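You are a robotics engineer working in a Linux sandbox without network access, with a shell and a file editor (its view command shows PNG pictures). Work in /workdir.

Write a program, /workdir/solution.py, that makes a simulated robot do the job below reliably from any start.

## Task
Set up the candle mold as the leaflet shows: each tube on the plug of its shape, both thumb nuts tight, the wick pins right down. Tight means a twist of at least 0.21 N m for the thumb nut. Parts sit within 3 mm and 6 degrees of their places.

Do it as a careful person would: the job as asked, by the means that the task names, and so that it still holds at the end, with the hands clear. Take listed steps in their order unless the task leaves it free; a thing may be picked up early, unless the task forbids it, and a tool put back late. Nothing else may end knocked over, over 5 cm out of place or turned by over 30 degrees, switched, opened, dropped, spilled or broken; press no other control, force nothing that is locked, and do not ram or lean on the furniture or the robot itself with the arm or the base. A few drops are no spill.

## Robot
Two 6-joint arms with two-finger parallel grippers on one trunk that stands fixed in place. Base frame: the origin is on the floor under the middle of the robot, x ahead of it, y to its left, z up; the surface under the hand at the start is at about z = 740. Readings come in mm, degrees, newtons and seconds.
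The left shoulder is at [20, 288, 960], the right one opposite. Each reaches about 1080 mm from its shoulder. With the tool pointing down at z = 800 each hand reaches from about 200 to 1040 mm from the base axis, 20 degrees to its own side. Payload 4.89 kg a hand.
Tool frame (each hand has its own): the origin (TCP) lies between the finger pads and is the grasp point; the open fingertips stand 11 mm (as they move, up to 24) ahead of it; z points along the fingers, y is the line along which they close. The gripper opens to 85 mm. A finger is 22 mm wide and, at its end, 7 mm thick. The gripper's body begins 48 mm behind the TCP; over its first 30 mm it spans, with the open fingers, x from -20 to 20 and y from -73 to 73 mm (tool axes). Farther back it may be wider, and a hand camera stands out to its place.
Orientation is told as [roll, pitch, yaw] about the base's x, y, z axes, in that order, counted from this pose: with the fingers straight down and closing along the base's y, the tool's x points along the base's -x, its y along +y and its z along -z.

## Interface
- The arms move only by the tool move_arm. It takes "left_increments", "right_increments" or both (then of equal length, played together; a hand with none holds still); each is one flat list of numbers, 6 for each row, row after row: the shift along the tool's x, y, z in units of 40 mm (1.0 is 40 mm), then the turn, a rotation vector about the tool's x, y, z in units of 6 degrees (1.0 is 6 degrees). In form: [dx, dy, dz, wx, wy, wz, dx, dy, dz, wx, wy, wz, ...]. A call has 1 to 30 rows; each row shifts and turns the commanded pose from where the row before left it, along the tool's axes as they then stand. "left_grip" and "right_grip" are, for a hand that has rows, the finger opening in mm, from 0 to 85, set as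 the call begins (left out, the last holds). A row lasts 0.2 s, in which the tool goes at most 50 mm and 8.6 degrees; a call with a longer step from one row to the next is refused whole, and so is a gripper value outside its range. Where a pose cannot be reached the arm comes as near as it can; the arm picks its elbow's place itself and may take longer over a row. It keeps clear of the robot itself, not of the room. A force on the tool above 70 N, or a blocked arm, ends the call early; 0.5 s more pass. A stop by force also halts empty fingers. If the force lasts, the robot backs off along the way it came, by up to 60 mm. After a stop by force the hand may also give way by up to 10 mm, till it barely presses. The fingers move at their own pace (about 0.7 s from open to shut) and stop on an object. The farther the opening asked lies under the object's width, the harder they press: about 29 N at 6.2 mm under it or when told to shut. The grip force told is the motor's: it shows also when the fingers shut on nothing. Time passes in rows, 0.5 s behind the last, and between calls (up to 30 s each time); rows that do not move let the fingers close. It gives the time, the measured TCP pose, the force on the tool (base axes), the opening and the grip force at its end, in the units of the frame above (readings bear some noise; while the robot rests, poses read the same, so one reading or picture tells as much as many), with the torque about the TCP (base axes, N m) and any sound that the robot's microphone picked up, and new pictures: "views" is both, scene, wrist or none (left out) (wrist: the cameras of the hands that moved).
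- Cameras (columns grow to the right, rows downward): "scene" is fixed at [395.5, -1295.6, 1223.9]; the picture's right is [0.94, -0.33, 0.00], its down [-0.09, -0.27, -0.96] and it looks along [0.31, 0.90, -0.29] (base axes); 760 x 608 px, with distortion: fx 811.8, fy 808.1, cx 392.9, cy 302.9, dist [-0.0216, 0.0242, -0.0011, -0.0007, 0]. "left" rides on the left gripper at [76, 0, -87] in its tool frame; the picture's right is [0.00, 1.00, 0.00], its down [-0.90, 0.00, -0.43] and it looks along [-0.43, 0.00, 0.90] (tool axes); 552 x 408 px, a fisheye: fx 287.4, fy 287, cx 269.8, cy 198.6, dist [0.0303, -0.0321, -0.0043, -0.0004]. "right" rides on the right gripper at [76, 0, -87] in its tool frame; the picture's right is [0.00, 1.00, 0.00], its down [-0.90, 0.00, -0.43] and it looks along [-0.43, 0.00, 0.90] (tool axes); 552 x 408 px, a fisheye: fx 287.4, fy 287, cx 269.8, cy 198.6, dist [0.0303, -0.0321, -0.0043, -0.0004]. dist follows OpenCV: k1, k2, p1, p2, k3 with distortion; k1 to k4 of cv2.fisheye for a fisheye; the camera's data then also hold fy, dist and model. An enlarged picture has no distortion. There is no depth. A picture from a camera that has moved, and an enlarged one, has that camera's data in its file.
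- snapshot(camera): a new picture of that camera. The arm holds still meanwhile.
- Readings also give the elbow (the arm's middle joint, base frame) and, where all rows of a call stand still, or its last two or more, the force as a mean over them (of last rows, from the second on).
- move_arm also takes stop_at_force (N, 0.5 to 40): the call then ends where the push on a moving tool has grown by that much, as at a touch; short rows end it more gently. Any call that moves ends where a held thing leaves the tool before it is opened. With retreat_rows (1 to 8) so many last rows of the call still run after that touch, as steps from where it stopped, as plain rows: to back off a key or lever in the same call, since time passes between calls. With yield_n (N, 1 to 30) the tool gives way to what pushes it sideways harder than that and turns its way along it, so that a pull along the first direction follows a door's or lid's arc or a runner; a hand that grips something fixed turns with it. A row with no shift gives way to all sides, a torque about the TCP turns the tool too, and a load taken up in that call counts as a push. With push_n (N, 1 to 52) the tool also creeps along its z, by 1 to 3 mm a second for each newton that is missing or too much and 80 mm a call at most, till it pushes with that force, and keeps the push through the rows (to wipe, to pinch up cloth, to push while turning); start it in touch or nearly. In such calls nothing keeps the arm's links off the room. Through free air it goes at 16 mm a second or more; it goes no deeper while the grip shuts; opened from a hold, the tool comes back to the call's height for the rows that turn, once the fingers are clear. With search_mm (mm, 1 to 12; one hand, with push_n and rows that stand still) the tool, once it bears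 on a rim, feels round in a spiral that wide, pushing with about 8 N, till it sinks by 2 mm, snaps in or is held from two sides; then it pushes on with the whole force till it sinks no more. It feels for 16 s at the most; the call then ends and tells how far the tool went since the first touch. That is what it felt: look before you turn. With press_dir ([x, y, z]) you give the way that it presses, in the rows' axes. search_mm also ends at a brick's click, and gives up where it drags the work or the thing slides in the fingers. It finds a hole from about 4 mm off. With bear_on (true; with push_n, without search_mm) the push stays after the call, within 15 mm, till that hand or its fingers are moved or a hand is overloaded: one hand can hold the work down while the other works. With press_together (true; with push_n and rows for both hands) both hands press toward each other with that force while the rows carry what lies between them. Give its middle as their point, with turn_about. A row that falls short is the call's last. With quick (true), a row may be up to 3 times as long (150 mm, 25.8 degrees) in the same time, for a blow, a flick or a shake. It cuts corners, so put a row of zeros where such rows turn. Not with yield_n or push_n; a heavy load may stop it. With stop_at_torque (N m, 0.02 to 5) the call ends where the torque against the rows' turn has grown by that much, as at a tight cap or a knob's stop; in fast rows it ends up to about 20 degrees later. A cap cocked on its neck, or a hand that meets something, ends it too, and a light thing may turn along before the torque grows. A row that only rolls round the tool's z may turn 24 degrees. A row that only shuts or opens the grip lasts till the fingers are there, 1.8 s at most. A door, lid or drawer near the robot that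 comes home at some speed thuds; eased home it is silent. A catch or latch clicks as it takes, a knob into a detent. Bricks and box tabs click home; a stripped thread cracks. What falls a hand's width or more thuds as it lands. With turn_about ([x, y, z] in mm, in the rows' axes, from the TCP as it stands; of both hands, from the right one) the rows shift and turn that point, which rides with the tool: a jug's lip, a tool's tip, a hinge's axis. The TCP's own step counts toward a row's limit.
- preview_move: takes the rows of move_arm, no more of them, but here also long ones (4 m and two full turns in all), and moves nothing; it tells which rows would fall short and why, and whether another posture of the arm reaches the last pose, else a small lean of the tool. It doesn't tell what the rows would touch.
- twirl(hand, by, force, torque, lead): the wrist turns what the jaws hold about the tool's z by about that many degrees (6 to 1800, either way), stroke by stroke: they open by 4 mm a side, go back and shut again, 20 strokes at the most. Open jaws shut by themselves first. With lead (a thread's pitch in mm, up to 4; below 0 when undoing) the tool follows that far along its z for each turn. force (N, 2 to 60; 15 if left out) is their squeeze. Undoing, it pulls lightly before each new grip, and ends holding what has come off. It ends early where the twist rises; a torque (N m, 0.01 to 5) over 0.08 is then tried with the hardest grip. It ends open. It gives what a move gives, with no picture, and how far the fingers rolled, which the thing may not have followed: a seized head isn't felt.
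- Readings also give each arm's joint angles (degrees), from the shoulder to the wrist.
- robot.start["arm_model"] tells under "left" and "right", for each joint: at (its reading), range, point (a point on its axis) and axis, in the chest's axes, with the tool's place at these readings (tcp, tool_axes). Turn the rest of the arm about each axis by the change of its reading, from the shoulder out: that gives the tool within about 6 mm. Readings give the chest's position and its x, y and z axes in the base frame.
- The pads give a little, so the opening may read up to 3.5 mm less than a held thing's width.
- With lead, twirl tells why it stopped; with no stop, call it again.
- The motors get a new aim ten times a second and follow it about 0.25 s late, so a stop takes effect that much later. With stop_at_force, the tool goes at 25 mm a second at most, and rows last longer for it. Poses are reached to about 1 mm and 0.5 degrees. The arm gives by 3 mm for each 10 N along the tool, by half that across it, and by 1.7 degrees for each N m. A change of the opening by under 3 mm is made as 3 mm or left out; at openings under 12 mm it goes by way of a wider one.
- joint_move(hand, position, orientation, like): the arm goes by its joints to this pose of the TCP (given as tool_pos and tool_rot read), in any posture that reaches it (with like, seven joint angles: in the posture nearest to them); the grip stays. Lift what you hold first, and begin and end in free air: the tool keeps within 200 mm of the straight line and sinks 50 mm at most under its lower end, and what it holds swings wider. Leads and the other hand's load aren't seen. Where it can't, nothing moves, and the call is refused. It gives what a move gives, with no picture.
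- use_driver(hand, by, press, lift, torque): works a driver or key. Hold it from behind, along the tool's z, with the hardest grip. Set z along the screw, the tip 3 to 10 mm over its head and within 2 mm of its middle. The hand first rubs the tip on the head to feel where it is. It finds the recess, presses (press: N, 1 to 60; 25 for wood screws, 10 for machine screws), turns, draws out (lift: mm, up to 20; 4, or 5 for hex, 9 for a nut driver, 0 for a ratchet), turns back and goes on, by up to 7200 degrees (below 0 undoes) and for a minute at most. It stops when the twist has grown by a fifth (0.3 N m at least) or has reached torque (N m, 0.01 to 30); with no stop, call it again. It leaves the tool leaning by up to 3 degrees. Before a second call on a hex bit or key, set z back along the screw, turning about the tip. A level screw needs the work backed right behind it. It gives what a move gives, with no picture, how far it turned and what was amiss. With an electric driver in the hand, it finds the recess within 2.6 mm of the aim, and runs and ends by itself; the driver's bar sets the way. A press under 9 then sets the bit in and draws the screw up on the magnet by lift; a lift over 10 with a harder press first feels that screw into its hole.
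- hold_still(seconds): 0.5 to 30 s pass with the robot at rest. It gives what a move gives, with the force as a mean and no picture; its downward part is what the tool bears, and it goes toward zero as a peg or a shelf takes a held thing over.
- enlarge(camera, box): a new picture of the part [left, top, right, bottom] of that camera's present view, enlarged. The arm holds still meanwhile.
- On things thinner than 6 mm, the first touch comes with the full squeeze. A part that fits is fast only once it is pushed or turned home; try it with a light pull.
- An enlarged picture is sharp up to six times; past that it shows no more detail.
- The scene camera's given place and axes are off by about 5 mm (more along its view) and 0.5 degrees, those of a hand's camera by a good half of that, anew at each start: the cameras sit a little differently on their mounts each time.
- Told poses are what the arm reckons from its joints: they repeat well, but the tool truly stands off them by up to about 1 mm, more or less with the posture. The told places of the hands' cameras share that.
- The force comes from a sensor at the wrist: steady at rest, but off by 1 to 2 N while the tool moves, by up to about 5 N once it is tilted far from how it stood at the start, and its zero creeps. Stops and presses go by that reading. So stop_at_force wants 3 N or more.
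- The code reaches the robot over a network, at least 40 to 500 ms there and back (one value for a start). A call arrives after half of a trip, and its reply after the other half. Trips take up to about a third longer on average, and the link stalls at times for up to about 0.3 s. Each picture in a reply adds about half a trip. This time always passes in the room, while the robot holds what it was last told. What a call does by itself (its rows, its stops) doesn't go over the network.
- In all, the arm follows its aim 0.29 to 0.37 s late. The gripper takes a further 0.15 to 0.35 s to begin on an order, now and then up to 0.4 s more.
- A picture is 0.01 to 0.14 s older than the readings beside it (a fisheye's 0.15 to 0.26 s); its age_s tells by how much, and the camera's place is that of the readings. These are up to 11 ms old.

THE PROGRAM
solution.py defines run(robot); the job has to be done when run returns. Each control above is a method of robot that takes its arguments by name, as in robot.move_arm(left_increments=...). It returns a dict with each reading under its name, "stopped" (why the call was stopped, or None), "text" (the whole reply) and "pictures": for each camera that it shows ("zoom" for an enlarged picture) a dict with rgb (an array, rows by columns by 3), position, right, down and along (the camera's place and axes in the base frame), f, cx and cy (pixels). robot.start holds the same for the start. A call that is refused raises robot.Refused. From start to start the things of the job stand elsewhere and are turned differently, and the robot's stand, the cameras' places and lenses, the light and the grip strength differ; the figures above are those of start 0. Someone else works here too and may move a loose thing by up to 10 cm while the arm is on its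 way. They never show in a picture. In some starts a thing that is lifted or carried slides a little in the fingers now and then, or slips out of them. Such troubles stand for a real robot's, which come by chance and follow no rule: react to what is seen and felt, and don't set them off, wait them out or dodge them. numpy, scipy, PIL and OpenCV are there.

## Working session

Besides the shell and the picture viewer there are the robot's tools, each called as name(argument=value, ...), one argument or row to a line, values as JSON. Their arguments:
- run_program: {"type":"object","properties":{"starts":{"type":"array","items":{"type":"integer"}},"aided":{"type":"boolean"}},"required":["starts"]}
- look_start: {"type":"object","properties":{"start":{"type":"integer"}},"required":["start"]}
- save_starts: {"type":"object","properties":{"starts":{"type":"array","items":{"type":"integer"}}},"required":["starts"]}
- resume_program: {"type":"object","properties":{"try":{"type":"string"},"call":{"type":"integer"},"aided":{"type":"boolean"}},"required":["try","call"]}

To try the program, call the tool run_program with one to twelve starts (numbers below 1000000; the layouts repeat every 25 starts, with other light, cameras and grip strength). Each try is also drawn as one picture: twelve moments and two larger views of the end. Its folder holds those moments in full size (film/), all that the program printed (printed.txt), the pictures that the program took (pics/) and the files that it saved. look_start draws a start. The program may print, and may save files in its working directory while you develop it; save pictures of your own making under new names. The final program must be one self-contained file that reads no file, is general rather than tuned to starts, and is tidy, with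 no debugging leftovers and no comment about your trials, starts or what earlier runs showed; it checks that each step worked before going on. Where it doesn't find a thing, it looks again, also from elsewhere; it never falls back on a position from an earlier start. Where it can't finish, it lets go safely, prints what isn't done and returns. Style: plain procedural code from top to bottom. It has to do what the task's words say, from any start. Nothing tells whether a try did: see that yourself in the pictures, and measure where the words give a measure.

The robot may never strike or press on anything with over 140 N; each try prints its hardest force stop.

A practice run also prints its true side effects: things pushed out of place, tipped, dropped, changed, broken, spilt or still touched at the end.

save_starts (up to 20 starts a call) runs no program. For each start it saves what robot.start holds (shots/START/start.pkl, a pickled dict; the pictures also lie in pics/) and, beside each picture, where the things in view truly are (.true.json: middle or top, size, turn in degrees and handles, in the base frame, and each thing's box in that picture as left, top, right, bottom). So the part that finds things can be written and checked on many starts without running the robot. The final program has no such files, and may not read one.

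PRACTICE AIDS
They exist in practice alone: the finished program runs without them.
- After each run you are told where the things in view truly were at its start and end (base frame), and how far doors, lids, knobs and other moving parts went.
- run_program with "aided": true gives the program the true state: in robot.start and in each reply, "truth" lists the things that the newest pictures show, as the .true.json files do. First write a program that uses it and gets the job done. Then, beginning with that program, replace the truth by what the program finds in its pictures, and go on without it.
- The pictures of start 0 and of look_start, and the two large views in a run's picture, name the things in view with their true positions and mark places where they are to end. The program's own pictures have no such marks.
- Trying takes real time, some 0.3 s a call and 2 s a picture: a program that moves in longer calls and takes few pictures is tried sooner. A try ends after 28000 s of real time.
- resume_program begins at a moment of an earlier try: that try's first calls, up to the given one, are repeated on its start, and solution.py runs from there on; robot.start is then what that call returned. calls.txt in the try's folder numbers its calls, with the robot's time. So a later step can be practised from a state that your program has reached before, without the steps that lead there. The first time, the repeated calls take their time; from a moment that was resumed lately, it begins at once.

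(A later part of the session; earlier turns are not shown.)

```bash
cd /workdir && cat src/40_vision.py; cat dev/dbg.py dev/e1.py dev/e6.py dev/inject.py dev/lg.sh
```

```text
# ---------------------------------------------------------------- pictures

PLACES = 16


def make_view(picture, tool, gap, mount):
    """A picture with all that is needed to project into it.  mount corrects the camera's told place."""
    told = np.eye(4)
    left, _, right = np.linalg.svd(np.array([picture[axis] for axis in ("right", "down", "along")]).T)
    told[:3, :3], told[:3, 3] = left @ right, picture["position"]
    return SimpleNamespace(
        image=cv2.GaussianBlur(np.asarray(picture["rgb"], np.float32), (0, 0), 0.6),
        camera=tool @ mount @ inv(tool) @ told, tool=tool, screens=gripper_blocks(tool, gap),
        focal=np.array([picture["f"], picture.get("fy", picture["f"])]),
        centre=np.array([picture["cx"], picture["cy"]]) - 0.5,
        fisheye=picture["dist"] if picture.get("model") == "fisheye" else None)


def remounted(view, mount):
    """The same view with a further correction of the camera's place on the hand."""
    view = SimpleNamespace(**vars(view))
    view.camera = view.tool @ mount @ inv(view.tool) @ view.camera
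    return view


def project(view, points):
    """Pixels of points; those far off the camera's axis land outside the picture."""
    local = apply(inv(view.camera), points)
    radius = np.hypot(local[..., 0], local[..., 1]) + 1e-9
    angle = np.arctan2(radius, local[..., 2])
    if view.fisheye is None:
        spread = np.tan(np.minimum(angle, 1.5))
    else:
        spread = angle * (1 + sum(k * angle ** (2 * i + 2) for i, k in enumerate(view.fisheye)))
    spread = np.where(angle < 0.95, spread, 10.0)
    return view.centre + view.focal * local[..., :2] * (spread / radius)[..., None]


def in_sight(view, points, margin=2, screens=()):
    pixels = project(view, points)
    inside = np.all((pixels > margin) & (pixels < np.array(view.image.shape[1::-1]) - 1 - margin), axis=1)
    inside[inside] = ~hidden_by([*view.screens, *screens], view.camera[:3, 3], points[inside])
    return inside


def sample(image, pixels):
    pixels = pixels.astype(np.float32)
    return cv2.remap(image, pixels[..., 0], pixels[..., 1], cv2.INTER_LINEAR, borderMode=cv2.BORDER_REPLICATE)


def find_edges(view, kind, pose, reach, screens):
    """Search across each visible edge point of a part for steps of colour in the picture.

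    Row by row the result tells how clear a step there is at each of evenly spaced places, and
    exactly how far off it lies, in mm across the line of sight.
    """
    eye = view.camera[:3, 3]
    points, tangent, outward, colour = outline(kind, apply(inv(pose), eye))
    points, tangent, outward = apply(pose, points), tangent @ pose[:3, :3].T, outward @ pose[:3, :3].T
    seen = in_sight(view, points, 4, screens)
    if not seen.any():
        return None
    points, tangent, outward, colour = (column[seen] for column in (points, tangent, outward, colour))
    grain = norm(points - eye, axis=1) / view.focal[0]
    pitch = np.maximum(grain / 2, reach / PLACES)
    across = unit(np.cross(points - eye, tangent))
    across *= np.sign(np.sum(across * outward, axis=1))[:, None]
    origin = project(view, points)
    sideways = project(view, points + across * pitch[:, None]) - origin
    lengthways = unit(project(view, points + tangent * grain[:, None]) - origin)
    line = origin[:, None] + np.arange(-PLACES - 3, PLACES + 4)[:, None] * sideways[:, None]
    strips = np.array([sample(view.image, line + shift * lengthways[:, None]) for shift in (-2, -1, 0, 1, 2)])
    profile = strips.mean(axis=0)
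    change = profile[:, :-4] - profile[:, 4:]
    strength = norm(change, axis=2)
    before, middle, after = strength[:, :-2], strength[:, 1:-1], strength[:, 2:]
    peak = (middle >= before) & (middle > after) & (np.einsum("ijk,ik->ij", change[:, 1:-1], colour) >= 0)
    slant = norm(strips[0] - strips[-1], axis=2)[:, 3:-3]
    clarity = peak * np.sqrt(np.clip((middle - 3 - 0.7 * slant) / 20, 0, 1))
    vertex = 0.5 * (before - after) / np.minimum(before - 2 * middle + after, -1e-6)
    offset = (np.arange(-PLACES, PLACES + 1) + np.clip(vertex, -0.5, 0.5)) * pitch[:, None]
    return SimpleNamespace(points=points, across=across, grain=grain, pitch=pitch, offset=offset,
                           clarity=clarity * (0.6 + 0.4 * np.minimum(middle / 80, 1)))


def motion_terms(edges, about):
    """How the edge points move across the line of sight as the part shifts along and turns about a frame's axes."""
    turning = np.radians(np.cross(edges.points - about[:3, 3], edges.across))
    return np.hstack([edges.across @ about[:3, :3], turning @ about[:3, :3]])


def best_jump(terms, clarity, pitch, spread):
    """Of many small moves of a part, the one that puts most of its edge points on steps of colour."""
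    merit = cv2.GaussianBlur(cv2.dilate(clarity, np.ones((1, 3))), (7, 1), 1.5)
    merit = np.pad(merit, ((0, 0), (1, 1)))
    random, best = np.random.default_rng(0), np.zeros(len(spread))
    for scale in (1.0, 0.4, 0.15):
        jumps = np.vstack([best, best + random.uniform(-1, 1, (1200, len(spread))) * spread * scale])
        places = np.clip(np.rint(jumps @ terms.T / pitch).astype(int) + PLACES + 1, 0, 2 * PLACES + 2)
        best = jumps[merit[np.arange(len(terms)), places].sum(axis=1).argmax()]
    return best


def fit(kind, guess, views, slack, reach, about=None, screens=(), mount_slack=None):
    """Fit a part's outline to the pictures.

    slack tells how far the guess may be off along and about the axes of the frame `about`, and reach
    how far from the guess an edge is looked for.  With mount_slack the camera's place on the hand is
    fitted too.  The result holds the pose, the number of matched points, their share of the visible
    outline, that share again in the direction of motion where it is least, and the mount's correction.
    """
    about = guess if about is None else about
    slack = np.concatenate([slack, np.full(6, 1e-6) if mount_slack is None else mount_slack])
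    change, pose, mount, matched, firmness = np.zeros(12), guess, np.eye(4), np.zeros(1), 0.0
    for stage in range(5):
        terms, found = [], []
        for view in views:
            edges = find_edges(remounted(view, mount), kind, pose, reach * 0.5 ** stage, screens)
            if edges is not None:
                found.append(edges)
                terms.append(np.hstack([motion_terms(edges, about), -motion_terms(edges, view.tool)]))
        if not found:
            break
        terms = np.vstack(terms)
        offsets, grain, pitch, clarities = (np.concatenate([vars(edges)[key] for edges in found])
                                            for key in ("offset", "grain", "pitch", "clarity"))
        noise = 0.1 + 0.5 * grain
        step = best_jump(terms, clarities, pitch, slack * 0.4 ** stage) if stage < 2 else np.zeros(12)
        for width in np.geomspace(6 if stage < 3 else 3, 1.5, 8):
            width = np.maximum(width * pitch, noise)[:, None]
            weights = clarities / (1 + ((offsets - (terms @ step)[:, None]) / width) ** 2) ** 2
            pick = np.arange(len(terms)), weights.argmax(axis=1)
            weighted = terms.T * 0.2 * weights[pick] / noise ** 2
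            step = np.linalg.solve(weighted @ terms + np.diag(slack ** -2),
                                   weighted @ offsets[pick] - change / slack ** 2)
        change += step
        pose = about @ frame(change[:3], change[3:6]) @ inv(about) @ guess
        mount = frame(change[6:9], change[9:])
        matched = np.minimum(clarities[pick] / 0.6, 1) * np.exp(-((offsets[pick] - terms @ step) / (1.5 * noise)) ** 2)
        levers = terms * slack / noise[:, None]
        firmness = eigvalsh(levers.T * matched @ levers + 10 * np.eye(12), levers.T @ levers + 10 * np.eye(12))[0]
    # The outline of the seal's plain underside matches its top as well, so it counts for less.
    share = matched.mean() * (0.6 if kind == "seal" and pose[2, 2] < -0.3 else 1)
    return SimpleNamespace(pose=pose, support=matched.sum(), share=share, firmness=firmness, mount=mount)


# ---------------------------------------------------------------- finding parts on the table

CELL = 2.0
WORK_AREA = np.array([[470.0, -800.0], [1100.0, 460.0]])


def ramp(values, start, end):
    return np.clip((values - start) / (end - start), 0, 1)


def likeness(view, kind):
    """How much each pixel looks like a part, by its colour against the table's."""
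    red, green, blue = np.log(view.image + 5).transpose(2, 0, 1)
    red, blue = red - green, blue - green
    wood = (red > 0.04) & (red < 0.3) & (blue < -0.15) & (blue > -0.45) & (green > 4.5)
    if not wood.any():
        return np.zeros_like(red)
    red, green, blue = (channel - np.median(channel[wood]) for channel in (red, green, blue))
    if kind == "base":
        return np.maximum(ramp(blue - red, 0.35, 0.5), 0.6 * np.maximum(ramp(red, 0.25, 0.45), ramp(-green, 0.5, 0.9)))
    if kind == "seal":
        return ramp(red, 0.25, 0.45)
    if kind == "bar":
        return ramp(-green, 0.2, 0.6) * ramp(blue - red, 0.05, 0.2) * ramp(red, -0.25, -0.18)
    if kind == "nut":
        glare = ramp(green, 0.12, 0.25) * ramp(-red, 0.03, 0.1) * ramp(blue, 0.1, 0)
        return np.maximum(ramp(-blue, 0.15, 0.45), glare)
    if kind == "bright metal":
        return ramp(blue - red, 0.08, 0.22) * ramp(green, -0.35, -0.1)
    if kind == "bare table":
        relief = cv2.morphologyEx(cv2.GaussianBlur(green, (0, 0), 1), cv2.MORPH_GRADIENT, np.ones((7, 7)))
        return ramp(relief, 0.25, 0.15) * ramp(abs(blue - red), 0.3, 0.2) * ramp(green, -0.7, -0.5)
    return ramp(-green, 0.1, 0.9) * ramp(abs(blue - red), 0.5, 0.3)


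def plan_view(views, kind, height):
    """The views' likeness to something, merged on a level plane at a height over the table."""
    grid = np.stack(np.meshgrid(*(np.arange(*span, CELL) for span in WORK_AREA.T), [TABLE + height]), -1)[:, :, 0]
    total, weights = 0.0, 1e-3
    for view in views:
        steepness = unit(view.camera[:3, 3] - grid)[..., 2] ** 4
        weight = steepness * in_sight(view, grid.reshape(-1, 3)).reshape(steepness.shape)
        total = total + weight * sample(likeness(view, kind), project(view, grid))
        weights = weights + weight
    return (total / weights).astype(np.float32)


def footprint(length, width, yaw):
    """A filter that answers to an oblong (or, with no length, round) patch with a free border."""
    reach = np.ceil((np.hypot(length, width) / 2 + 10) / CELL)
    x, y = np.meshgrid(*[np.arange(-reach, reach + 1) * CELL] * 2)
    cos, sin = np.cos(np.radians(yaw)), np.sin(np.radians(yaw))
    beyond = np.hypot(x, y) - width / 2
    if length:
        beyond = np.maximum(abs(x * cos + y * sin) - length / 2, abs(y * cos - x * sin) - width / 2)
    inner, border = beyond < 0, (beyond > 3) & (beyond < 10)
    return (inner / inner.sum() - border / border.sum()).astype(np.float32)


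def peaks(score, least, apart, count):
    """The cells of a plan with the highest scores, some way apart: column, row and place on the table."""
    score, found = score.copy(), []
    while len(found) < count and score.max() > least:
        row, column = np.unravel_index(score.argmax(), score.shape)
        found.append((column, row, WORK_AREA[0] + CELL * np.array([column, row])))
        cv2.circle(score, (int(column), int(row)), int(apart / CELL), 0, -1)
    return found


def leaflet_in(plan):
    """The cells that the leaflet covers, and those behind it: it is as bright as the metal parts, but much wider."""
    bright = cv2.morphologyEx((plan > 0.5).astype(np.uint8), cv2.MORPH_CLOSE, np.ones((41, 1)))
    wide = cv2.morphologyEx(bright, cv2.MORPH_OPEN, np.ones((101, 13)))
    wide[:, :plan.shape[1] // 2] = 0
    return np.maximum.accumulate(cv2.dilate(wide, np.ones((41, 7))), axis=1) > 0


def patches(views, kind, length, width, height, count=6):
    """Poses on the table under the patches of this look, size and height that stand out most."""
    plan = plan_view(views, kind, height)
    yaws = np.arange(0, 180, 3) if length else [0]
    scores = np.array([cv2.filter2D(plan, -1, footprint(length, width, yaw), borderType=cv2.BORDER_CONSTANT)
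                       for yaw in yaws])
    best = scores.max(axis=0)
    if kind == "bright metal" or kind in TUBES:
        best[leaflet_in(plan_view(views, "bright metal", height) if kind in TUBES else plan)] = 0
    return [standing(*place, TABLE, yaws[scores[:, row, column].argmax()])
            for column, row, place in peaks(best, 0.12, width * 0.6 + 12, count)]


def lying(spot, height, along, yaw=0.0, pitch=0.0):
    """The pose of a part on its side, with the point that far along its axis at a height over a spot."""
    return spot @ standing(0, 0, height, yaw) @ frame(turn=(0, 90 + pitch, 0)) @ standing(0, 0, -along, 90)


def nut_stances(spot):
    """A nut on a spot: upright, upside down, and on its edge."""
    return [spot, spot @ frame((0, 0, NUT_HEIGHT), (180, 0, 0))] + [lying(spot, 14, 10, yaw) for yaw in range(0, 360, 30)]


def upright_guesses(views, kind):
    """For each patch that may be a part as it was laid out, the poses that it may have there."""
    if kind == "base":
        return [[spot] for spot in patches(views, kind, 300, 100, 12, 3)]
    if kind == "seal":
        return [[spot @ standing(0, 0, 9, end) @ frame(turn=(roll, 0, 0)) for end in (0, 180) for roll in (0, -20, 20)]
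                for spot in patches(views, kind, 280, 58, 15, 2)]
    if kind == "bar":
        return [[raised(spot, height) for height in (0, 7, REST_HEIGHT)] for spot in patches(views, kind, 280, 26, 18, 2)]
    if kind == "nut":
        return [[spot] for spot in patches(views, kind, 0, 28, 12)]
    if kind == "pin":
        return [[raised(spot, 6)] for spot in patches(views, "bright metal", 0, 15, 110)]
    yaws = {"round": (0,), "hex": (0, 20, 40), "square": (0, 22, 45, 67)}[kind]
    return [[spot @ standing(0, 0, 0, yaw) for yaw in yaws] for spot in patches(views, kind, 0, 46, 75)]


def plate_over(views, kind, spot):
    """The pose, at any height and slant near a spot, in which a plate best covers what looks like it in all views."""
    half = WIDTH[kind] / 2
    probes = np.array([(x, side * (half + out), 5, -np.sign(out)) for x in np.linspace(-125, 125, 6)
                       for side in (-1, 1) for out in (-6, 8)] +
                      [(end * (140 + out), y, 5, -np.sign(out)) for y in (-half / 2, 0, half / 2)
                       for end in (-1, 1) for out in (-8, 10)])
    masks = [cv2.GaussianBlur(likeness(view, kind), (0, 0), 2) for view in views]
    random = np.random.default_rng(0)
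    moves = random.uniform((-70, -50, 0, -35, -40, -25), (70, 50, 130, 35, 40, 25), (1500, 6))
    for _ in range(12):
        turns = Rotation.from_euler("xyz", moves[:, 3:], degrees=True).as_matrix()
        points = apply(spot, probes[:, :3] @ turns.transpose(0, 2, 1) + moves[:, None, :3])
        scores = sum(sample(mask, project(view, points)) for view, mask in zip(views, masks)) @ probes[:, 3]
        best = moves[np.argsort(-scores)[:40]]
        moves = random.multivariate_normal(best.mean(axis=0), 1.5 * np.cov(best.T), 600)
    return spot @ frame(best[0, :3], Rotation.from_euler("xyz", best[0, 3:], degrees=True).as_rotvec(degrees=True))


def fallen_guesses(views, kind):
    """The same for a part that has been dropped; a pin's point may have come to rest on something."""
    if kind == "nut":
        return [nut_stances(raised(spot, floor)) for floor in (0, BASE_TOP) for spot in patches(views, kind, 0, 26, floor + 14, 3)]
    if kind == "pin":
        return [[lying(spot, floor + 7.5, PIN_LENGTH - PIN_HEAD / 2, yaw, pitch) for yaw in range(0, 360, 12) for pitch in (0, 18)]
                for floor in (0, BASE_TOP) for spot in patches(views, "bright metal", 0, 17, floor + 11, 4)]
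    if kind in TUBES:
        return [[lying(spot, 25, TUBE_HEIGHT / 2, yaw) for yaw in (0, -15, 15)]
                for spot in patches(views, "bright metal", 75, 36, 47, 4)]
    poses = [plate_over(views, kind, spot) for spot in patches(views, kind, 280, WIDTH[kind], 40, 2 if kind == "seal" else 4)]
    poses += [pose @ TURNED_OVER for pose in poses if kind == "seal"]
    return [[pose, pose @ END_FOR_END] for pose in poses]


def free_room(views):
    """A plan that tells how far the bare table reaches all round each cell."""
    bare = np.pad(plan_view(views, "bare table", 5) > 0.6, 1).astype(np.uint8)
    return cv2.distanceTransform(bare, cv2.DIST_L2, 5)[1:-1, 1:-1] * CELL

# ================= development only
import pickle, os, time, traceback
np.set_printoptions(precision=2, suppress=True, linewidth=170)
import builtins
_log=open('log.txt','w')
def print(*a,**k): builtins.print(*a,file=_log,flush=True)
say=builtins.print
DBG = SimpleNamespace(pics=[], fits=[], n=0, calls=0)
def pr(T): return np.r_[T[:3,3], Rotation.from_matrix(T[:3,:3]).as_euler('xyz',degrees=True)].round(2)
_make_view = make_view
def make_view(picture, tool, gap, mount):
    v=_make_view(picture, tool, gap, mount); v.idx=len(DBG.pics)
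    DBG.pics.append(({k:(cv2.imencode('.png',a)[1] if k=='rgb' else a) for k,a in picture.items()},tool,gap,mount.copy()))
    return v
_fit = fit
def fit(kind, guess, views, slack, reach, about=None, screens=(), mount_slack=None):
    m=_fit(kind, guess, views, slack, reach, about, screens, mount_slack)
    DBG.fits.append(dict(kind=kind,guess=guess,views=[v.idx for v in views],slack=slack,reach=reach,about=about,screens=screens,mount_slack=mount_slack,pose=m.pose,share=m.share,mount=m.mount))
    m.no=len(DBG.fits)-1;m.idx=[v.idx for v in views];m.guess=guess
    return m
_call = call
def call(control, **a):
    r=_call(control, **a); DBG.calls+=1
    h=a.get('hand') or ('left' if 'left_increments' in a else 'right')
    if r.get('stopped') or control!='move_arm' or 'push_n' in a or (h+"_grip" in a and len(a[h+"_increments"])==6):
        print(f"    t{r['clock']:.0f} {control} {h}",{k:v for k,v in a.items() if 'incr' not in k and k!='hand'},r[h+'_tool_pos'],'F',r[h+'_contact_force'],'M',r[h+'_torque'],'gap',r[h+'_finger_gap'],r[h+'_grasp_force'],(r['stopped'] or '')[:110])
        if control!='move_arm' or 'search_mm' in a: print('      text:',' | '.join(l for l in r['text'].split('\n') if not l.startswith(('left_','right_','chest','clock')))[:500])
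    return r
DBG.marks={}
class Counting:
    def __init__(s,r): s.r=r; s.start=r.start; s.Refused=r.Refused
    def __getattr__(s,n):
        def f(**k):
            DBG.n+=1; return getattr(s.r,n)(**k)
        return f
def mark(name):
    DBG.marks[DBG.n]=pickle.dumps({k:v for k,v in vars(state).items() if k not in('robot','readings','lens')})
    DBG.lens={h:dict(vars(v),image=v.image.shape) for h,v in state.lens.items()}
    print(f'== mark {DBG.n} {name} t={state.readings["clock"]:.0f} real={time.time()-DBG.t0:.0f}')
def restore(robot,blob):
    import base64
    n,st,lens=pickle.loads(base64.b64decode(blob));DBG.n=n
    vars(state).update(pickle.loads(st));state.robot=robot;state.readings=dict(robot.start)
    state.lens={h:SimpleNamespace(**dict(v,image=np.zeros(v['image'],np.float32))) for h,v in lens.items()}
    if 'right_tool_pos' not in state.readings: call('hold_still',seconds=.5)
def dump():
    pickle.dump(dict(pics=DBG.pics,fits=DBG.fits,marks=DBG.marks,lens=getattr(DBG,'lens',None)),open('log.pkl','wb'))
def guarded(f):
    def run(robot):
        DBG.t0=time.time()
        try: f(Counting(robot))
        except Exception: print(traceback.format_exc());say(traceback.format_exc()[-150:])
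        finally: dump()
    return run
class Trouble(Trouble):
    def __init__(s,t): print(f'  TROUBLE t{state.readings["clock"]:.0f} n{DBG.n}',t[:120]);say(f't{state.readings["clock"]:.0f}',t.split('hand): ')[-1].replace('the ','')[:36],end=' | '); super().__init__(t)
def _wrap(name,after=None,before=None):
    f=globals()[name]
    def g(*a,**k):
        if before: before(*a)
        r=f(*a,**k)
        if after: after(r,*a)
        return r
    globals()[name]=g
def _rel(h): return pr(inv(state.base.pose)@tool_of(h)@state.held[h].in_hand)
_wrap('plan_grip',lambda r,p,*a:print(p.kind,'grip',round(r.cost,1),r.hand,r.width,pr(p.pose@r.grip)))
_wrap('measure_load',lambda r,h:print('  in hand',pr(state.held[h].in_hand),'gap',gap_of(h),state.readings[h+'_grasp_force']))
_wrap('feed_down',lambda r,h,z:print('  touch',r,_rel(h)),lambda h,z:print('  hover',_rel(h)))
_wrap('gauge_pin',lambda r,p,*a:print('  gauged',pr(p.in_hand)))
_wrap('measure_nut',lambda r,h,n:print(f'  left {r:.2f}'))
_wrap('swing',lambda r,h,g,a,s:a>0 and print(f'  swing {a:.0f} -> {r[0]:.0f} {r[1]}',state.readings[h+'_torque'],state.readings[h+'_contact_force']))
_wrap('grasp_nut',lambda r,h,g,n:print(f'  idle {r:.2f} now {twist_on(h,n):.2f}'))
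_wrap('tighten',lambda r,n:print(f'  TIGHTENED {n.slot}'))
_wrap('best_fit',lambda m,k,g,*a:print(f'    fit#{m.no} {k} pics{m.idx} share {m.share:.2f}',pr(m.pose),'d',pr(inv(g[0])@m.pose)))
_wrap('find_parts',lambda r:print('  found',' '.join(f'{p.kind}:{p.where}'+(str(pr(p.pose).round()) if fallen(p.pose) else '') for p in state.parts if p.where!='mold')))
_wrap('choose_spot',lambda r,p:(print('  spot',pr(r),pr(r@p.in_hand)),say('lay',p.kind,end=' | ')))
_wrap('install',None,lambda p:mark(p[0].kind))
_wrap('clamp',None,lambda *a:mark('clamp'))
_run=run
def full(robot):
    if not BLOB: return _run(robot)
    global begin
    restore(robot,BLOB)
    state.stale=state.stale or not hasattr(state,'room')
    for p in state.parts: vars(p).setdefault('tries',0);vars(p).setdefault('width',WIDTH[p.kind])
    begin=lambda r:None
    _install=install
    globals()['install']=lambda ps:all(p.where=='mold' for p in ps) or _install(ps)
    if all(p.where=='mold' for p in state.parts if p.kind=='nut') and getattr(DBG,'skip_clamp',1): globals()['clamp']=lambda *a:None
    _run(robot)
def print(*a,**k):
    builtins.print(*a,file=_log,flush=True)
    if str(a[0]).startswith(('Stopped:','The mold','Could not')): say(*a)

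run=guarded(full)
# development only: drop the seal (twice) on the way
def _inject():
    ml=globals()['measure_load'];n={};R=SimpleNamespace(rng=None)
    def g(hand):
        part=state.held[hand]
        if R.rng is None: R.rng=np.random.default_rng(int(state.base.pose[0,3]*100))
        rng=R.rng
        if part.kind in PLATES and slant_of(part.in_hand)<40 and n.get(part.kind,0)<(2 if part.kind=='seal' else 1) and len(part.failed)==1:
            n[part.kind]=n.get(part.kind,0)+1
            t=tool_of(hand);f=rng.uniform(.25,1);spin=placing(hand,part,part.in_hand)[1]
            if spin is not None:
                path=path_between(hand,t,aloft(hand,place_of(part,spin,0)@inv(part.in_hand)),5,2)
                move(hand,within_reach(hand,frame((*rng.uniform(-25,25,2),0))@path[int(f*(len(path)-1))]),step=25)
                set_gap(hand,part.width+8);set_gap(hand,0)
                raise Trouble(f'DROP {part.kind} {f:.1f}')
        return ml(hand)
    globals()['measure_load']=g
_inject()
def to_bar(robot):
    if BLOB: restore(robot,BLOB)
    else: begin(robot)
    try:
        for parts in (state.parts[:1],state.parts[1:4],state.parts[4:5]):
            while any(p.where!='mold' for p in parts): persist(install,parts)
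        say('done')
    except Trouble.__bases__[0] as e: say('FAILED',e)
run=guarded(to_bar)
# development only: drop parts at random
def _inject():
    ml=globals()['measure_load'];done=set();R=SimpleNamespace(rng=None)
    P={'seal':.4,'bar':.4,'nut':.6,'pin':.5}
    def g(hand):
        part=state.held[hand]
        if R.rng is None: R.rng=np.random.default_rng(int(state.base.pose[0,3]*100))
        rng=R.rng
        if part.order not in done:
            done.add(part.order)
            if rng.random()<P.get(part.kind,.35):
                t=tool_of(hand);low=(t@part.in_hand)[2,3]-TABLE
                if rng.random()<.55:
                    move(hand,raised(t,rng.uniform(50,150)-low),step=15);how='near'
                    if part.kind in('nut',*TUBES): move(hand,leaned(hand,tool_of(hand),rng.uniform(0,30)))
                else:
                    f=rng.uniform(.1,.8);d=(place_of(part,0,0)[:3,3]-t[:3,3])*(f,f,0)
                    move(hand,within_reach(hand,frame(d)@t),step=25);how='way%.1f'%f
                set_gap(hand,min(85,gap_of(hand)+8));set_gap(hand,0)
                raise Trouble(f'DROP {part.kind} {how}')
        return ml(hand)
    globals()['measure_load']=g
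_inject()
#!/bin/bash
# lg.sh RUN FROM-regex N-lines [skip]
awk -v p="$2" -v n=$3 -v b=${4:-0} '{L[NR]=$0} !s&&$0~p{s=NR} END{for(i=s-b;i<s-b+n;i++)print L[i]}' runs/$1/log.txt | sed "s/, 'press_dir'.*\]}/}/; s/stopped in row \([0-9]*\) (.* hand): /S\1 /; s/the force on the tool changed.*//; s/move_arm //; s/stop_at_force/saf/; s/  */ /g; s/\[ /[/g" | cut -c1-165
```

```bash
cd /workdir && dev/lg.sh 040_start1 'did not go down' 75 50; ls runs/040_start1 runs/040_start1/film
```

```text
== mark 48 seal t=128 real=139
 found seal:table[811. -245. 779. 161. -9. 61.] round:table hex:table square:table bar:table nut:table nut:lost pin:table pin:table pin:table
seal grip 48.6 right 58.0 [778.46 -297. 778.85 -156.83 36.91 -107.78]
 fit#338 seal pics[23, 24] share 0.49 [811.08 -245.91 778.43 162.09 -8.65 60.72] d [-0.64 0.23 0.66 0.65 -0.13 -0.03]
seal grip 48.5 right 58.0 [778.64 -297.73 778.37 -157.66 36.91 -108.19]
 t212 right {'right_grip': 0.0} [777.6, -297.8, 778.1] F [-2.1, 0.1, -0.4] M [0.04, -0.28, -0.03] gap 45.1 24.1 
 fit#403 seal pics[25] share 0.53 [812.03 -244.33 936.34 161.2 -9.06 60.71] d [1.34 -0.65 1.11 -0.95 0.43 0.07]
 in hand [-48.11 0.51 40.13 -0.95 -29.57 -179.93] gap 45.1 24.5
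 fit#409 seal pics[26] share 0.51 [538.97 -2.47 1069.46 -19.1 89.86 71.45] d [0.54 1.33 -2.47 -0.56 -0.13 -0.04]
 t246 left {'left_grip': 0.0} [539.2, 15.3, 1061.0] F [-2.1, 3.4, -0.3] M [-0.44, -0.16, 0.36] gap 42.5 25.5 
 t248 right {'right_grip': 85.0} [539.5, -11.0, 1131.3] F [-0.3, 1.1, -2.3] M [0.24, -0.1, 0.13] gap 85.1 0.1 
 fit#411 seal pics[27] share 0.50 [538.48 -2.25 1070.22 19.58 89.47 109.97] d [-1.07 1.12 -0.09 0.16 -0.5 0.33]
 in hand [-18.92 -0.86 5.74 -179.53 -44.5 -0.45] gap 44.4 25.8
 spot [562.87 5.47 757.36 179.78 -44.5 89.83] [562. -4. 740. 0. 0. 90.]
 t260 left {} [551.5, 9.5, 988.2] F [-0.8, -0.7, 0.6] M [0.11, -0.1, 0.0] gap 9.9 2.3 S8 the held thing left the tool; the commanded pose is now the measured one
 TROUBLE t260 n84 S8 the held thing left the tool; the commanded pose is now the measured one
 t262 left {'left_grip': 12.0} [551.6, 9.4, 988.1] F [-0.6, -0.1, 0.2] M [0.03, -0.07, 0.0] gap 12.1 0.0 
== mark 87 seal t=263 real=333
 found seal:table round:table hex:table square:table bar:table nut:table nut:table pin:table pin:table pin:table
seal grip 3.9 left 58.0 [546.87 -179.85 760.07 177.81 -0.4 89.5 ]
 fit#675 seal pics[34] share 0.77 [546.21 -181.5 740.43 0.01 0.03 89.65] d [-1.79 1.4 1.1 2.2 0.43 0.17]
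 t339 left {'left_grip': 0.0} [546.0, -181.2, 763.7] F [-0.7, -0.3, 4.7] M [0.2, -0.03, 0.04] gap 44.9 25.5 
 t349 left {} [694.7, -137.5, 924.8] F [-0.3, -1.2, 0.5] M [0.18, -0.04, 0.01] gap 0.0 20.0 S7 the held thing left the tool; the commanded pose is now the measured o
 t351 left {'left_grip': 66.0} [694.9, -137.4, 924.6] F [-0.5, -0.3, 0.5] M [0.06, -0.06, 0.0] gap 66.0 0.1 
 t353 left {'left_grip': 0.0} [694.9, -137.4, 924.6] F [-0.5, -0.3, 0.5] M [0.05, -0.05, 0.0] gap 0.0 21.2 
 TROUBLE t353 n112 DROP seal 0.9
 t355 left {'left_grip': 12.0} [694.9, -137.4, 924.6] F [-0.3, -0.3, 0.4] M [0.06, -0.03, 0.01] gap 12.1 0.0 
== mark 115 seal t=356 real=454
 found seal:table round:table hex:table square:table bar:table nut:table nut:table pin:table pin:table pin:table
seal grip 10.0 left 58.0 [698.83 -163.55 775.46 178.29 -0.67 94.54]
 fit#858 seal pics[41, 42] share 0.87 [697.01 -146.08 756.68 0.04 -0.06 94.86] d [-2.66 1. 1.75 1.75 0.59 0.35]
 t430 left {'left_grip': 0.0} [698.3, -166.2, 777.6] F [-0.4, -0.7, 2.3] M [0.13, -0.01, 0.03] gap 45.5 22.5 
 fit#863 seal pics[43] share 0.72 [696.27 -146.25 900.89 -0.01 3.99 95.11] d [0.58 1.78 -2.81 -0.22 3.69 0.1 ]
 in hand [20.58 -1.38 23.51 179.79 -3.69 -0.09] gap 44.9 24.9
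 fit#871 base pics[44] share 0.93 [730.13 -110.83 740. -0.05 0.02 -82.43] d [2.55 -1.54 0. -0.05 0.02 0.08]
 fit#873 seal pics[45] share 0.84 [728.74 -114. 876.71 -0.68 1.93 -82.08] d [2.99 -2.64 -2.46 -0.38 2.14 -0.05]
 in hand [23.41 0.68 26.14 179.42 -5.83 -0.04] gap 44.9 25.4
 hover [-0.46 0.03 138.86 0.16 0.22 -0.16]
 t458 left {'saf': 5} [727.7, -84.5, 894.7] F [-0.4, -0.1, -2.5] M [0.06, -0.03, 0.01] gap 44.9 25.2 S2 
 t464 left {'push_n': 4} [727.6, -85.1, 875.6] F [-0.6, 0.0, -2.1] M [0.04, -0.09, 0.02] gap 58.1 25.8 
 t466 left {'saf': 5} [727.3, -85.2, 857.4] F [-0.4, -0.4, -1.7] M [0.1, -0.03, 0.01] gap 58.1 25.9 S3 
 t471 left {'push_n': 4} [727.6, -85.3, 842.2] F [1.7, -1.3, -1.2] M [-0.1, 0.05, 0.17] gap 58.1 26.2 
 t473 left {'saf': 5} [727.7, -85.2, 822.2] F [-0.4, -0.1, -2.6] M [0.04, -0.04, -0.02] gap 58.1 26.1 S3 
 t479 left {'push_n': 4} [727.5, -85.2, 809.7] F [0.9, -2.3, -1.5] M [-0.13, -0.04, 0.14] gap 58.1 25.9 
 t480 left {'saf': 5} [728.2, -85.0, 808.5] F [0.1, 0.3, -2.6] M [-0.22, -0.04, 0.04] gap 58.1 26.0 S2 
 t486 left {'push_n': 4} [727.7, -85.0, 801.1] F [1.5, -2.4, -0.9] M [-0.13, 0.01, 0.17] gap 58.1 25.5 
 t487 left {'saf': 5} [727.8, -85.3, 799.4] F [0.0, 0.0, -1.4] M [-0.36, -0.02, 0.09] gap 58.1 25.8 S2 
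 t493 left {'push_n': 4} [727.7, -85.3, 792.1] F [1.4, -2.6, -2.1] M [0.03, -0.03, 0.2] gap 58.1 26.0 
 t494 left {'saf': 5} [727.5, -85.2, 785.6] F [0.1, -2.1, -2.8] M [0.09, -0.07, 0.08] gap 58.1 26.2 S2 
 touch False [-0.07 0.23 21.68 0.07 0.62 -0.17]
 TROUBLE t498 n165 the seal did not go down
== mark 167 seal t=500 real=621
 fit#875 base pics[46] share 0.05 [730.98 -111.65 740.01 -0. 0. -82. ] d [0.93 0.74 0.01 -0. 0. 0.43]
 TROUBLE t502 n169 the base is not where it was seen
 TROUBLE t543 n185 the base is not to be seen
 t569 right {'right_grip': 85.0} [792.0, -124.6, 1080.7] F [0.3, -0.4, -0.4] M [0.05, 0.0, 0.0] gap 85.1 0.1 S12 the held thing left the tool; the commanded pose is 
 TROUBLE t569 n195 S12 the held thing left the tool; the commanded pose is now the measured one
 t572 left {'left_grip': 12.0} [401.9, 482.7, 1077.8] F [-0.6, -0.5, 0.2] M [0.07, -0.06, 0.0] gap 12.1 0.0 
 TROUBLE t609 n211 the base is not to be seen
 TROUBLE t649 n227 the base is not to be seen
 TROUBLE t690 n243 the base is not to be seen
 TROUBLE t730 n259 the base is not to be seen
 TROUBLE t772 n275 the base is not to be seen












runs/040_start1:
calls.txt
film
film.png
log.pkl
log.txt
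pics
printed.txt
solution.py

runs/040_start1/film:
00_0s.png
01_34s.png
02_63s.png
03_101s.png
04_133s.png
05_186s.png
06_253s.png
07_328s.png
08_417s.png
09_526s.png
10_658s.png
11_773s.png
```

```bash
cd /workdir && dev/lg.sh 040_start22 'did not go down' 50 32
```

```text
 found seal:table round:table hex:table square:table bar:table nut:table nut:table pin:table pin:table pin:table
== mark 34 seal t=89 real=144
seal grip 3.6 right 58.0 [745.96 -459.68 773.8 179.84 0.3 -161.6 ]
 fit#152 seal pics[16] share 0.80 [745.78 -459.89 753.72 0.02 -0.13 18.39] d [-0.34 -0.2 0.62 -0.15 0.17 -0.01]
 t121 right {'right_grip': 0.0} [745.1, -459.7, 775.7] F [-1.1, -0.6, 3.5] M [0.12, -0.21, -0.02] gap 43.2 38.2 
 t134 right {'right_grip': 66.0} [727.0, -204.0, 924.2] F [-0.2, -0.7, 0.8] M [0.14, -0.04, -0.02] gap 66.3 0.1 
 t135 right {'right_grip': 0.0} [727.0, -204.0, 924.1] F [-0.3, -0.6, 0.7] M [0.13, -0.06, -0.03] gap 0.0 33.2 
 TROUBLE t135 n45 DROP seal 0.9
 t137 right {'right_grip': 12.0} [727.0, -204.0, 924.1] F [-0.3, -0.6, 1.0] M [0.14, -0.05, -0.03] gap 11.9 0.0 
== mark 48 seal t=139 real=178
 found seal:table round:table hex:table square:table bar:table nut:table nut:table pin:table pin:table pin:table
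seal grip 306.0 right 58.0 [749.98 -210.65 769.41 154.9 -0.11 -169.37]
 fit#335 seal pics[23, 24] share 0.75 [727.69 -205.58 752.31 24.92 -0.08 10.66] d [-0.94 0.97 1.33 -0.18 -0.16 0.11]
 t225 right {'right_grip': 0.0} [750.0, -211.5, 772.6] F [2.5, -1.4, 1.7] M [0.07, -0.21, -0.11] gap 42.9 40.3 
 fit#391 seal pics[25] share 0.85 [727.57 -206.59 909.4 25.58 0.12 10.86] d [-0.53 -0.65 -1.66 0.82 0.22 0.19]
 in hand [20.53 -0.48 22.36 -179.22 -0.22 179.81] gap 42.9 40.6
 fit#393 base pics[26] share 0.90 [701.66 -151.03 740. 0.02 -0.01 10.71] d [-0.1 0.43 -0. 0.02 -0.01 0.1 ]
 fit#399 seal pics[27] share 0.67 [701.69 -150.54 879.19 0.34 -0.13 10.31] d [-0.09 0.46 -0.35 0.27 -0.05 -0.08]
 in hand [20.63 -0.14 22.7 -178.96 -0.17 179.89] gap 42.9 40.9
 hover [0.14 0.04 139.17 -0.18 0.08 0.09]
 t245 right {'saf': 5} [721.6, -146.2, 894.1] F [-0.7, -0.3, 1.1] M [0.11, -0.3, 0.0] gap 42.9 40.3 S2 
 t251 right {'push_n': 4} [721.6, -146.4, 890.8] F [-0.1, -0.4, -1.1] M [0.06, -0.07, 0.0] gap 57.8 41.0 
 t253 right {'saf': 5} [722.4, -146.6, 866.6] F [0.1, -0.2, -0.5] M [0.06, -0.11, -0.01] gap 58.1 40.7 S4 
 t259 right {'push_n': 4} [721.8, -146.4, 865.2] F [2.2, -0.8, 2.3] M [0.11, -0.44, -0.07] gap 58.1 40.8 
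 t261 right {'saf': 5} [721.6, -146.4, 859.5] F [1.8, -0.2, -0.1] M [0.07, -0.15, -0.02] gap 58.1 41.4 S2 
 t266 right {'push_n': 4} [721.6, -146.8, 860.6] F [0.6, -1.9, 2.1] M [0.11, -0.33, -0.15] gap 58.1 41.0 
 t268 right {'saf': 5} [721.7, -146.6, 858.9] F [-0.1, -1.1, 2.1] M [0.07, -0.28, -0.04] gap 58.1 40.7 S2 
 t274 right {'push_n': 4} [722.0, -146.6, 852.9] F [2.1, -0.9, -0.4] M [0.08, -0.11, -0.08] gap 58.1 40.8 
 t275 right {'saf': 5} [721.8, -146.8, 851.3] F [-0.1, -0.3, -1.3] M [0.04, -0.04, -0.01] gap 58.1 40.6 S2 
 t281 right {'push_n': 4} [721.8, -146.5, 842.9] F [2.1, -1.5, -1.4] M [0.06, -0.06, -0.15] gap 58.1 40.8 
 t282 right {'saf': 5} [721.7, -146.7, 840.7] F [1.1, -0.5, -2.2] M [0.05, -0.04, -0.04] gap 58.1 40.6 S2 
 touch False [-0.08 -0.01 77.97 -0.08 0.08 0.09]
 TROUBLE t285 n92 the seal did not go down
== mark 94 seal t=288 real=351
 fit#407 base pics[28] share 0.87 [701.82 -151.32 740. 0.02 -0.01 10.75] d [0.1 -0.32 -0. 0.02 -0.01 0.04]
 fit#413 seal pics[29] share 0.72 [702.19 -151.47 880.01 -0.79 -4.08 10.78] d [0.2 -0.12 1.24 -0.63 -4.15 0.06]
 in hand [20.43 -0.28 21.47 -179.59 3.98 179.91] gap 58.1 40.7
 hover [-0.28 0.01 138.85 0.2 0.12 0.06]
 t307 right {'saf': 5} [723.8, -147.0, 776.4] F [-0.4, -0.2, -1.4] M [0.03, -0.1, 0.0] gap 58.1 40.2 S13 
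 touch True [0.5 -0.19 16.45 0.2 0.12 0.06]
 t309 right {'right_grip': 70.0} [723.8, -147.0, 776.7] F [-0.3, 0.1, 0.5] M [0.0, -0.05, 0.02] gap 70.3 0.1 
 fit#421 seal pics[30] share 0.69 [702.14 -151.21 756.14 0.14 -0.1 10.76] d [0.34 0.05 0.15 0.11 -0.1 0.01]
== mark 108 round t=311 real=376
round grip 0.0 left 50.0 [777.69 293.33 806.38 -179.94 0.01 -180. ]
 fit#423 round pics[31] share 0.91 [777.71 292.54 740.26 -0.07 -0.09 0. ] d [0. -0.72 0.08 -0.01 -0.08 0. ]
 t331 left {'left_grip': 0.0} [777.4, 293.3, 806.9] F [0.5, 0.8, 1.6] M [-0.13, 0.04, 0.03] gap 50.2 40.1 
 fit#425 round pics[32] share 0.98 [777.52 292.69 898.2 0.01 -0.13 0.1 ] d [-0.02 -0.72 -0.5 -0.09 0.07 -0. ]
 in hand [0.02 -0.72 66.7 179.91 -0.07 -180. ] gap 50.2 40.8
 fit#427 base pics[33] share 0.95 [704.01 -151.71 739.96 -0. -0.05 10.92] d [2.08 -0.8 -0.04 -0. -0.05 0.17]
 fit#429 round pics[34] share 0.85 [635.85 -164.47 804.48 0.01 -0.17 -33.8 ] d [-0.03 1.08 -0.21 0.09 0.07 0. ]
```

```bash
cd /workdir && dev/lg.sh 040_start23 'did not close' 45 10; echo; dev/lg.sh 040_start3 'not in the fingers' 40 10
```

```text
 t298 right {'right_grip': 0.0} [644.3, -102.9, 925.0] F [0.4, -0.2, -0.5] M [0.02, 0.04, -0.02] gap 0.0 32.2 
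 TROUBLE t298 n98 DROP seal 0.7
 t299 right {'right_grip': 12.0} [644.3, -102.9, 925.0] F [0.6, -0.3, -0.6] M [0.03, 0.08, -0.02] gap 12.0 0.1 
== mark 101 seal t=301 real=369
 found seal:table[720. -130. 762. -151. -0. 46.] round:table hex:table square:table bar:table nut:table nut:table pin:table pin:table pin:table
seal grip 344.6 right 58.0 [739.94 -115.27 770.59 147.79 26.22 -149.57]
 fit#613 seal pics[35, 36] share 0.54 [719.22 -129.52 762.65 -151.75 -0.11 45.89] d [-0.06 -0.59 -0.31 -0.32 -0.05 0.03]
seal grip 344.6 right 58.0 [739.6 -115.02 771.15 148.15 26.24 -149.41]
 t383 right {'saf': 5} [739.6, -114.7, 776.3] F [-0.2, -0.3, 0.7] M [0.16, -0.04, -0.03] gap 69.9 0.0 S4 
 t384 right {'right_grip': 70.0} [739.6, -114.8, 776.4] F [-0.3, -0.4, 0.5] M [0.2, -0.02, -0.02] gap 69.9 0.1 
 TROUBLE t384 n123 the fingers did not close on the seal
== mark 125 seal t=388 real=452
seal grip 346.4 right 58.0 [750.04 -104.25 771.17 148.15 26.24 -149.41]
 fit#679 seal pics[37, 38] share 0.50 [719.4 -129.81 762.09 151.88 0.19 -134.1 ] d [-0.09 0.55 0.34 0.13 -0.06 179.95]
seal grip 344.6 right 58.0 [739.75 -115.29 770.63 148.26 26.35 -149.35]
 t409 right {'saf': 5} [739.6, -114.8, 776.1] F [-0.7, -1.4, 0.7] M [0.19, -0.04, -0.05] gap 70.5 0.0 S4 
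 t410 right {'right_grip': 70.0} [739.7, -114.8, 776.3] F [-0.8, -1.0, 0.7] M [0.19, -0.02, -0.04] gap 69.9 0.0 
 TROUBLE t410 n133 the fingers did not close on the seal
== mark 135 seal t=415 real=478
seal grip 346.4 right 58.0 [750.19 -104.52 770.68 148.26 26.35 -149.35]
 fit#734 seal pics[39, 40] share 0.55 [719.22 -129.69 762.84 151.73 0.02 -134.11] d [0.04 0.53 -0.57 -0.15 0.15 0.09]
seal grip 346.4 right 58.0 [750.05 -104.41 771.3 148.16 26.14 -149.4 ]
 t436 right {'saf': 5} [749.3, -103.7, 776.1] F [0.1, -1.4, 1.4] M [0.16, -0.1, -0.04] gap 70.5 0.3 S4 
 t437 right {'right_grip': 70.0} [749.3, -103.9, 776.5] F [0.5, -1.6, -0.1] M [0.22, -0.05, -0.02] gap 70.5 0.5 
 TROUBLE t437 n143 the fingers did not close on the seal
== mark 145 seal t=442 real=503
seal grip 346.8 right 58.0 [715.79 -139.76 771.29 148.17 -26.11 -118.82]
 fit#793 seal pics[41, 42] share 0.56 [719.23 -129.77 763.07 151.66 -0.06 -134.11] d [0.05 0.06 -0.22 -0.07 0.07 0.04]
seal grip 346.9 right 58.0 [715.81 -139.83 771.51 148.07 -26.17 -118.78]
 t461 right {'saf': 5} [716.0, -139.7, 776.1] F [1.0, -2.4, 0.3] M [0.26, 0.13, -0.22] gap 70.5 0.1 S4 
 t462 right {'right_grip': 70.0} [716.1, -139.8, 776.2] F [0.8, -2.2, 0.2] M [0.24, 0.14, -0.2] gap 70.5 0.2 
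 TROUBLE t462 n153 the fingers did not close on the seal
== mark 155 seal t=467 real=526
seal grip 347.1 right 58.0 [729.19 -126.02 771.49 148.1 26.05 -149.43]
 fit#853 seal pics[43, 44] share 0.56 [719.1 -129.77 763.29 151.57 -0.11 -134.1 ] d [0.09 0.18 -0.15 -0.09 0.05 0.01]
seal grip 347.1 right 58.0 [729.08 -126.03 771.7 148.02 25.98 -149.45]
 t488 right {'saf': 5} [729.4, -126.2, 775.7] F [0.3, -1.5, 2.0] M [0.1, -0.06, -0.01] gap 70.5 0.1 S4 
 t489 right {'right_grip': 70.0} [729.4, -126.1, 775.8] F [-0.1, -1.5, 1.9] M [0.13, -0.08, -0.04] gap 70.5 0.2 
 TROUBLE t489 n163 the fingers did not close on the seal
== mark 165 seal t=494 real=557
seal grip 348.3 right 58.0 [680.37 -176.3 771.83 148.02 25.98 -149.45]
 fit#913 seal pics[45, 46] share 0.56 [719.29 -129.83 763.14 151.77 -0.04 -134.12] d [-0.09 -0.23 0.04 0.2 -0.07 -0.01]
seal grip 348.5 right 58.0 [680.51 -176.33 771.63 148.22 26.1 -149.39]
 t514 right {'saf': 5} [680.5, -175.8, 776.5] F [-0.3, -1.2, 0.2] M [0.16, -0.04, -0.04] gap 70.5 0.1 S4 
 t515 right {'right_grip': 70.0} [680.6, -175.8, 776.5] F [-0.3, -1.2, 0.0] M [0.16, -0.01, -0.04] gap 70.5 0.0 

 t128 right {'right_grip': 66.0} [729.8, -235.4, 923.1] F [0.2, -0.2, 0.1] M [0.02, 0.03, 0.0] gap 66.4 0.1 
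 t130 right {'right_grip': 0.0} [729.8, -235.5, 923.1] F [0.0, 0.3, 0.0] M [-0.06, -0.01, 0.02] gap 0.0 20.2 
 TROUBLE t130 n45 DROP seal 0.6
 t131 right {'right_grip': 12.0} [729.8, -235.4, 923.1] F [0.3, -0.3, 0.1] M [0.04, 0.05, 0.01] gap 12.1 0.0 
== mark 48 seal t=134 real=142
 found seal:table round:table hex:table square:table bar:table nut:table nut:table pin:table pin:table pin:table
seal grip 23.5 right 58.0 [713.22 -249.1 770.35 165.63 -7.7 171.36]
 fit#354 seal pics[23, 24] share 0.86 [732. -246.36 749.28 18.61 -0.12 -10.85] d [0.51 0.63 0.96 0.38 -0.12 0.09]
 t216 right {'right_grip': 0.0} [713.6, -248.7, 771.9] F [-0.3, 0.0, 3.6] M [-0.07, 0.08, 0.04] gap 44.8 31.7 
 fit#357 seal pics[25] share 0.11 [732.79 -245.26 904.2 21.72 -0.15 -13.07] d [0.79 -0.44 -4.71 3.28 -0.74 -2. ]
 TROUBLE t223 n73 the seal is not in the fingers as it should be
== mark 75 seal t=226 real=266
 fit#367 base pics[26] share 0.91 [680.33 -136.61 739.98 -0.02 -0.02 -22.16] d [1.09 0.02 -0.02 -0.02 -0.02 0.04]
 fit#371 seal pics[27] share 0.08 [678.36 -136.18 874.53 1.38 -0.51 -23.93] d [-2.39 -0.02 -5.17 1.61 -0.81 -1.9 ]
 TROUBLE t233 n80 the seal is not in the fingers as it should be
== mark 82 seal t=236 real=280
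 fit#382 base pics[28] share 0.92 [680.07 -136.25 740. -0. -0.01 -22.15] d [-0.37 0.23 -0. -0. -0.01 0.01]
 fit#389 seal pics[29] share 0.08 [681.06 -136.02 876.27 1.45 -1.78 -23.61] d [0.64 0.18 -3.23 1.48 -1.69 -1.75]
 TROUBLE t242 n87 the seal is not in the fingers as it should be
== mark 89 seal t=246 real=292
 fit#395 base pics[30] share 0.91 [680.38 -136.36 739.99 -0.02 -0.04 -22.17] d [0.33 0.01 -0.01 -0.02 -0.04 -0.02]
 fit#397 seal pics[31] share 0.08 [681.71 -136.83 875.77 2.79 -1.83 -23.56] d [0.66 0.42 -3.16 2.75 -1.64 -1.68]
 TROUBLE t252 n94 the seal is not in the fingers as it should be
== mark 96 seal t=255 real=304
 spot [607.29 -504.58 762.92 -175.97 -7.99 89.72] [606. -522. 740. 0. 0. -90.]
 t272 right {'saf': 4} [607.2, -504.5, 766.0] F [0.1, 0.0, -1.2] M [0.11, 0.02, 0.06] gap 44.5 31.1 S4 
 t273 right {'right_grip': 70.0} [607.3, -504.5, 766.3] F [0.0, -0.2, 0.2] M [0.03, 0.02, 0.05] gap 70.7 0.1 
seal grip 6.4 right 58.0 [605.83 -541.91 763.71 179.97 -0.11 89.88]
 fit#422 seal pics[32, 33] share 0.93 [607.05 -491.09 739.5 0.18 -0.17 -91.66] d [-30.79 1.1 -3.6 0.16 -0.27 -1.54]
 t295 right {'right_grip': 0.0} [605.9, -510.6, 762.7] F [-1.4, -0.4, 4.5] M [0.26, -0.06, 0.03] gap 43.9 33.8 
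 fit#424 seal pics[34] share 0.88 [607.2 -490.56 902.19 0.45 -0.5 -91.69] d [-0.07 0.56 -2.24 0.16 0. -0.09]
 in hand [20.07 0.42 22.94 -179.85 -0. -179.91] gap 43.6 33.0
 fit#426 base pics[35] share 0.90 [680.01 -135.77 740. 0. 0. -22.12] d [-0.57 0.41 -0. 0. 0. 0.05]
 fit#427 seal pics[36] share 0.76 [680.66 -135.3 879.65 0.03 -0.08 -22.39] d [0.62 0.21 0.12 -0.13 0.02 -0. ]
 in hand [19.45 0.58 22.82 -179.97 -0.02 -179.91] gap 43.6 32.9
 hover [-0.32 -0.15 138.85 0.03 -0.08 -0.27]
 t325 right {'saf': 5} [697.3, -143.7, 893.2] F [0.1, 0.2, -2.4] M [-0.03, -0.03, 0.03] gap 55.6 33.3 S2 
 t331 right {'push_n': 4} [697.9, -142.9, 872.7] F [-0.2, -1.3, -1.1] M [0.07, 0.04, 0.17] gap 58.0 32.8 
 t333 right {'saf': 5} [697.8, -143.2, 861.6] F [0.5, -0.4, -2.2] M [0.04, 0.03, 0.03] gap 58.0 32.9 S2 
 t339 right {'push_n': 4} [697.8, -143.3, 843.8] F [0.6, -1.3, -0.9] M [0.03, 0.07, 0.17] gap 58.0 32.4 
```

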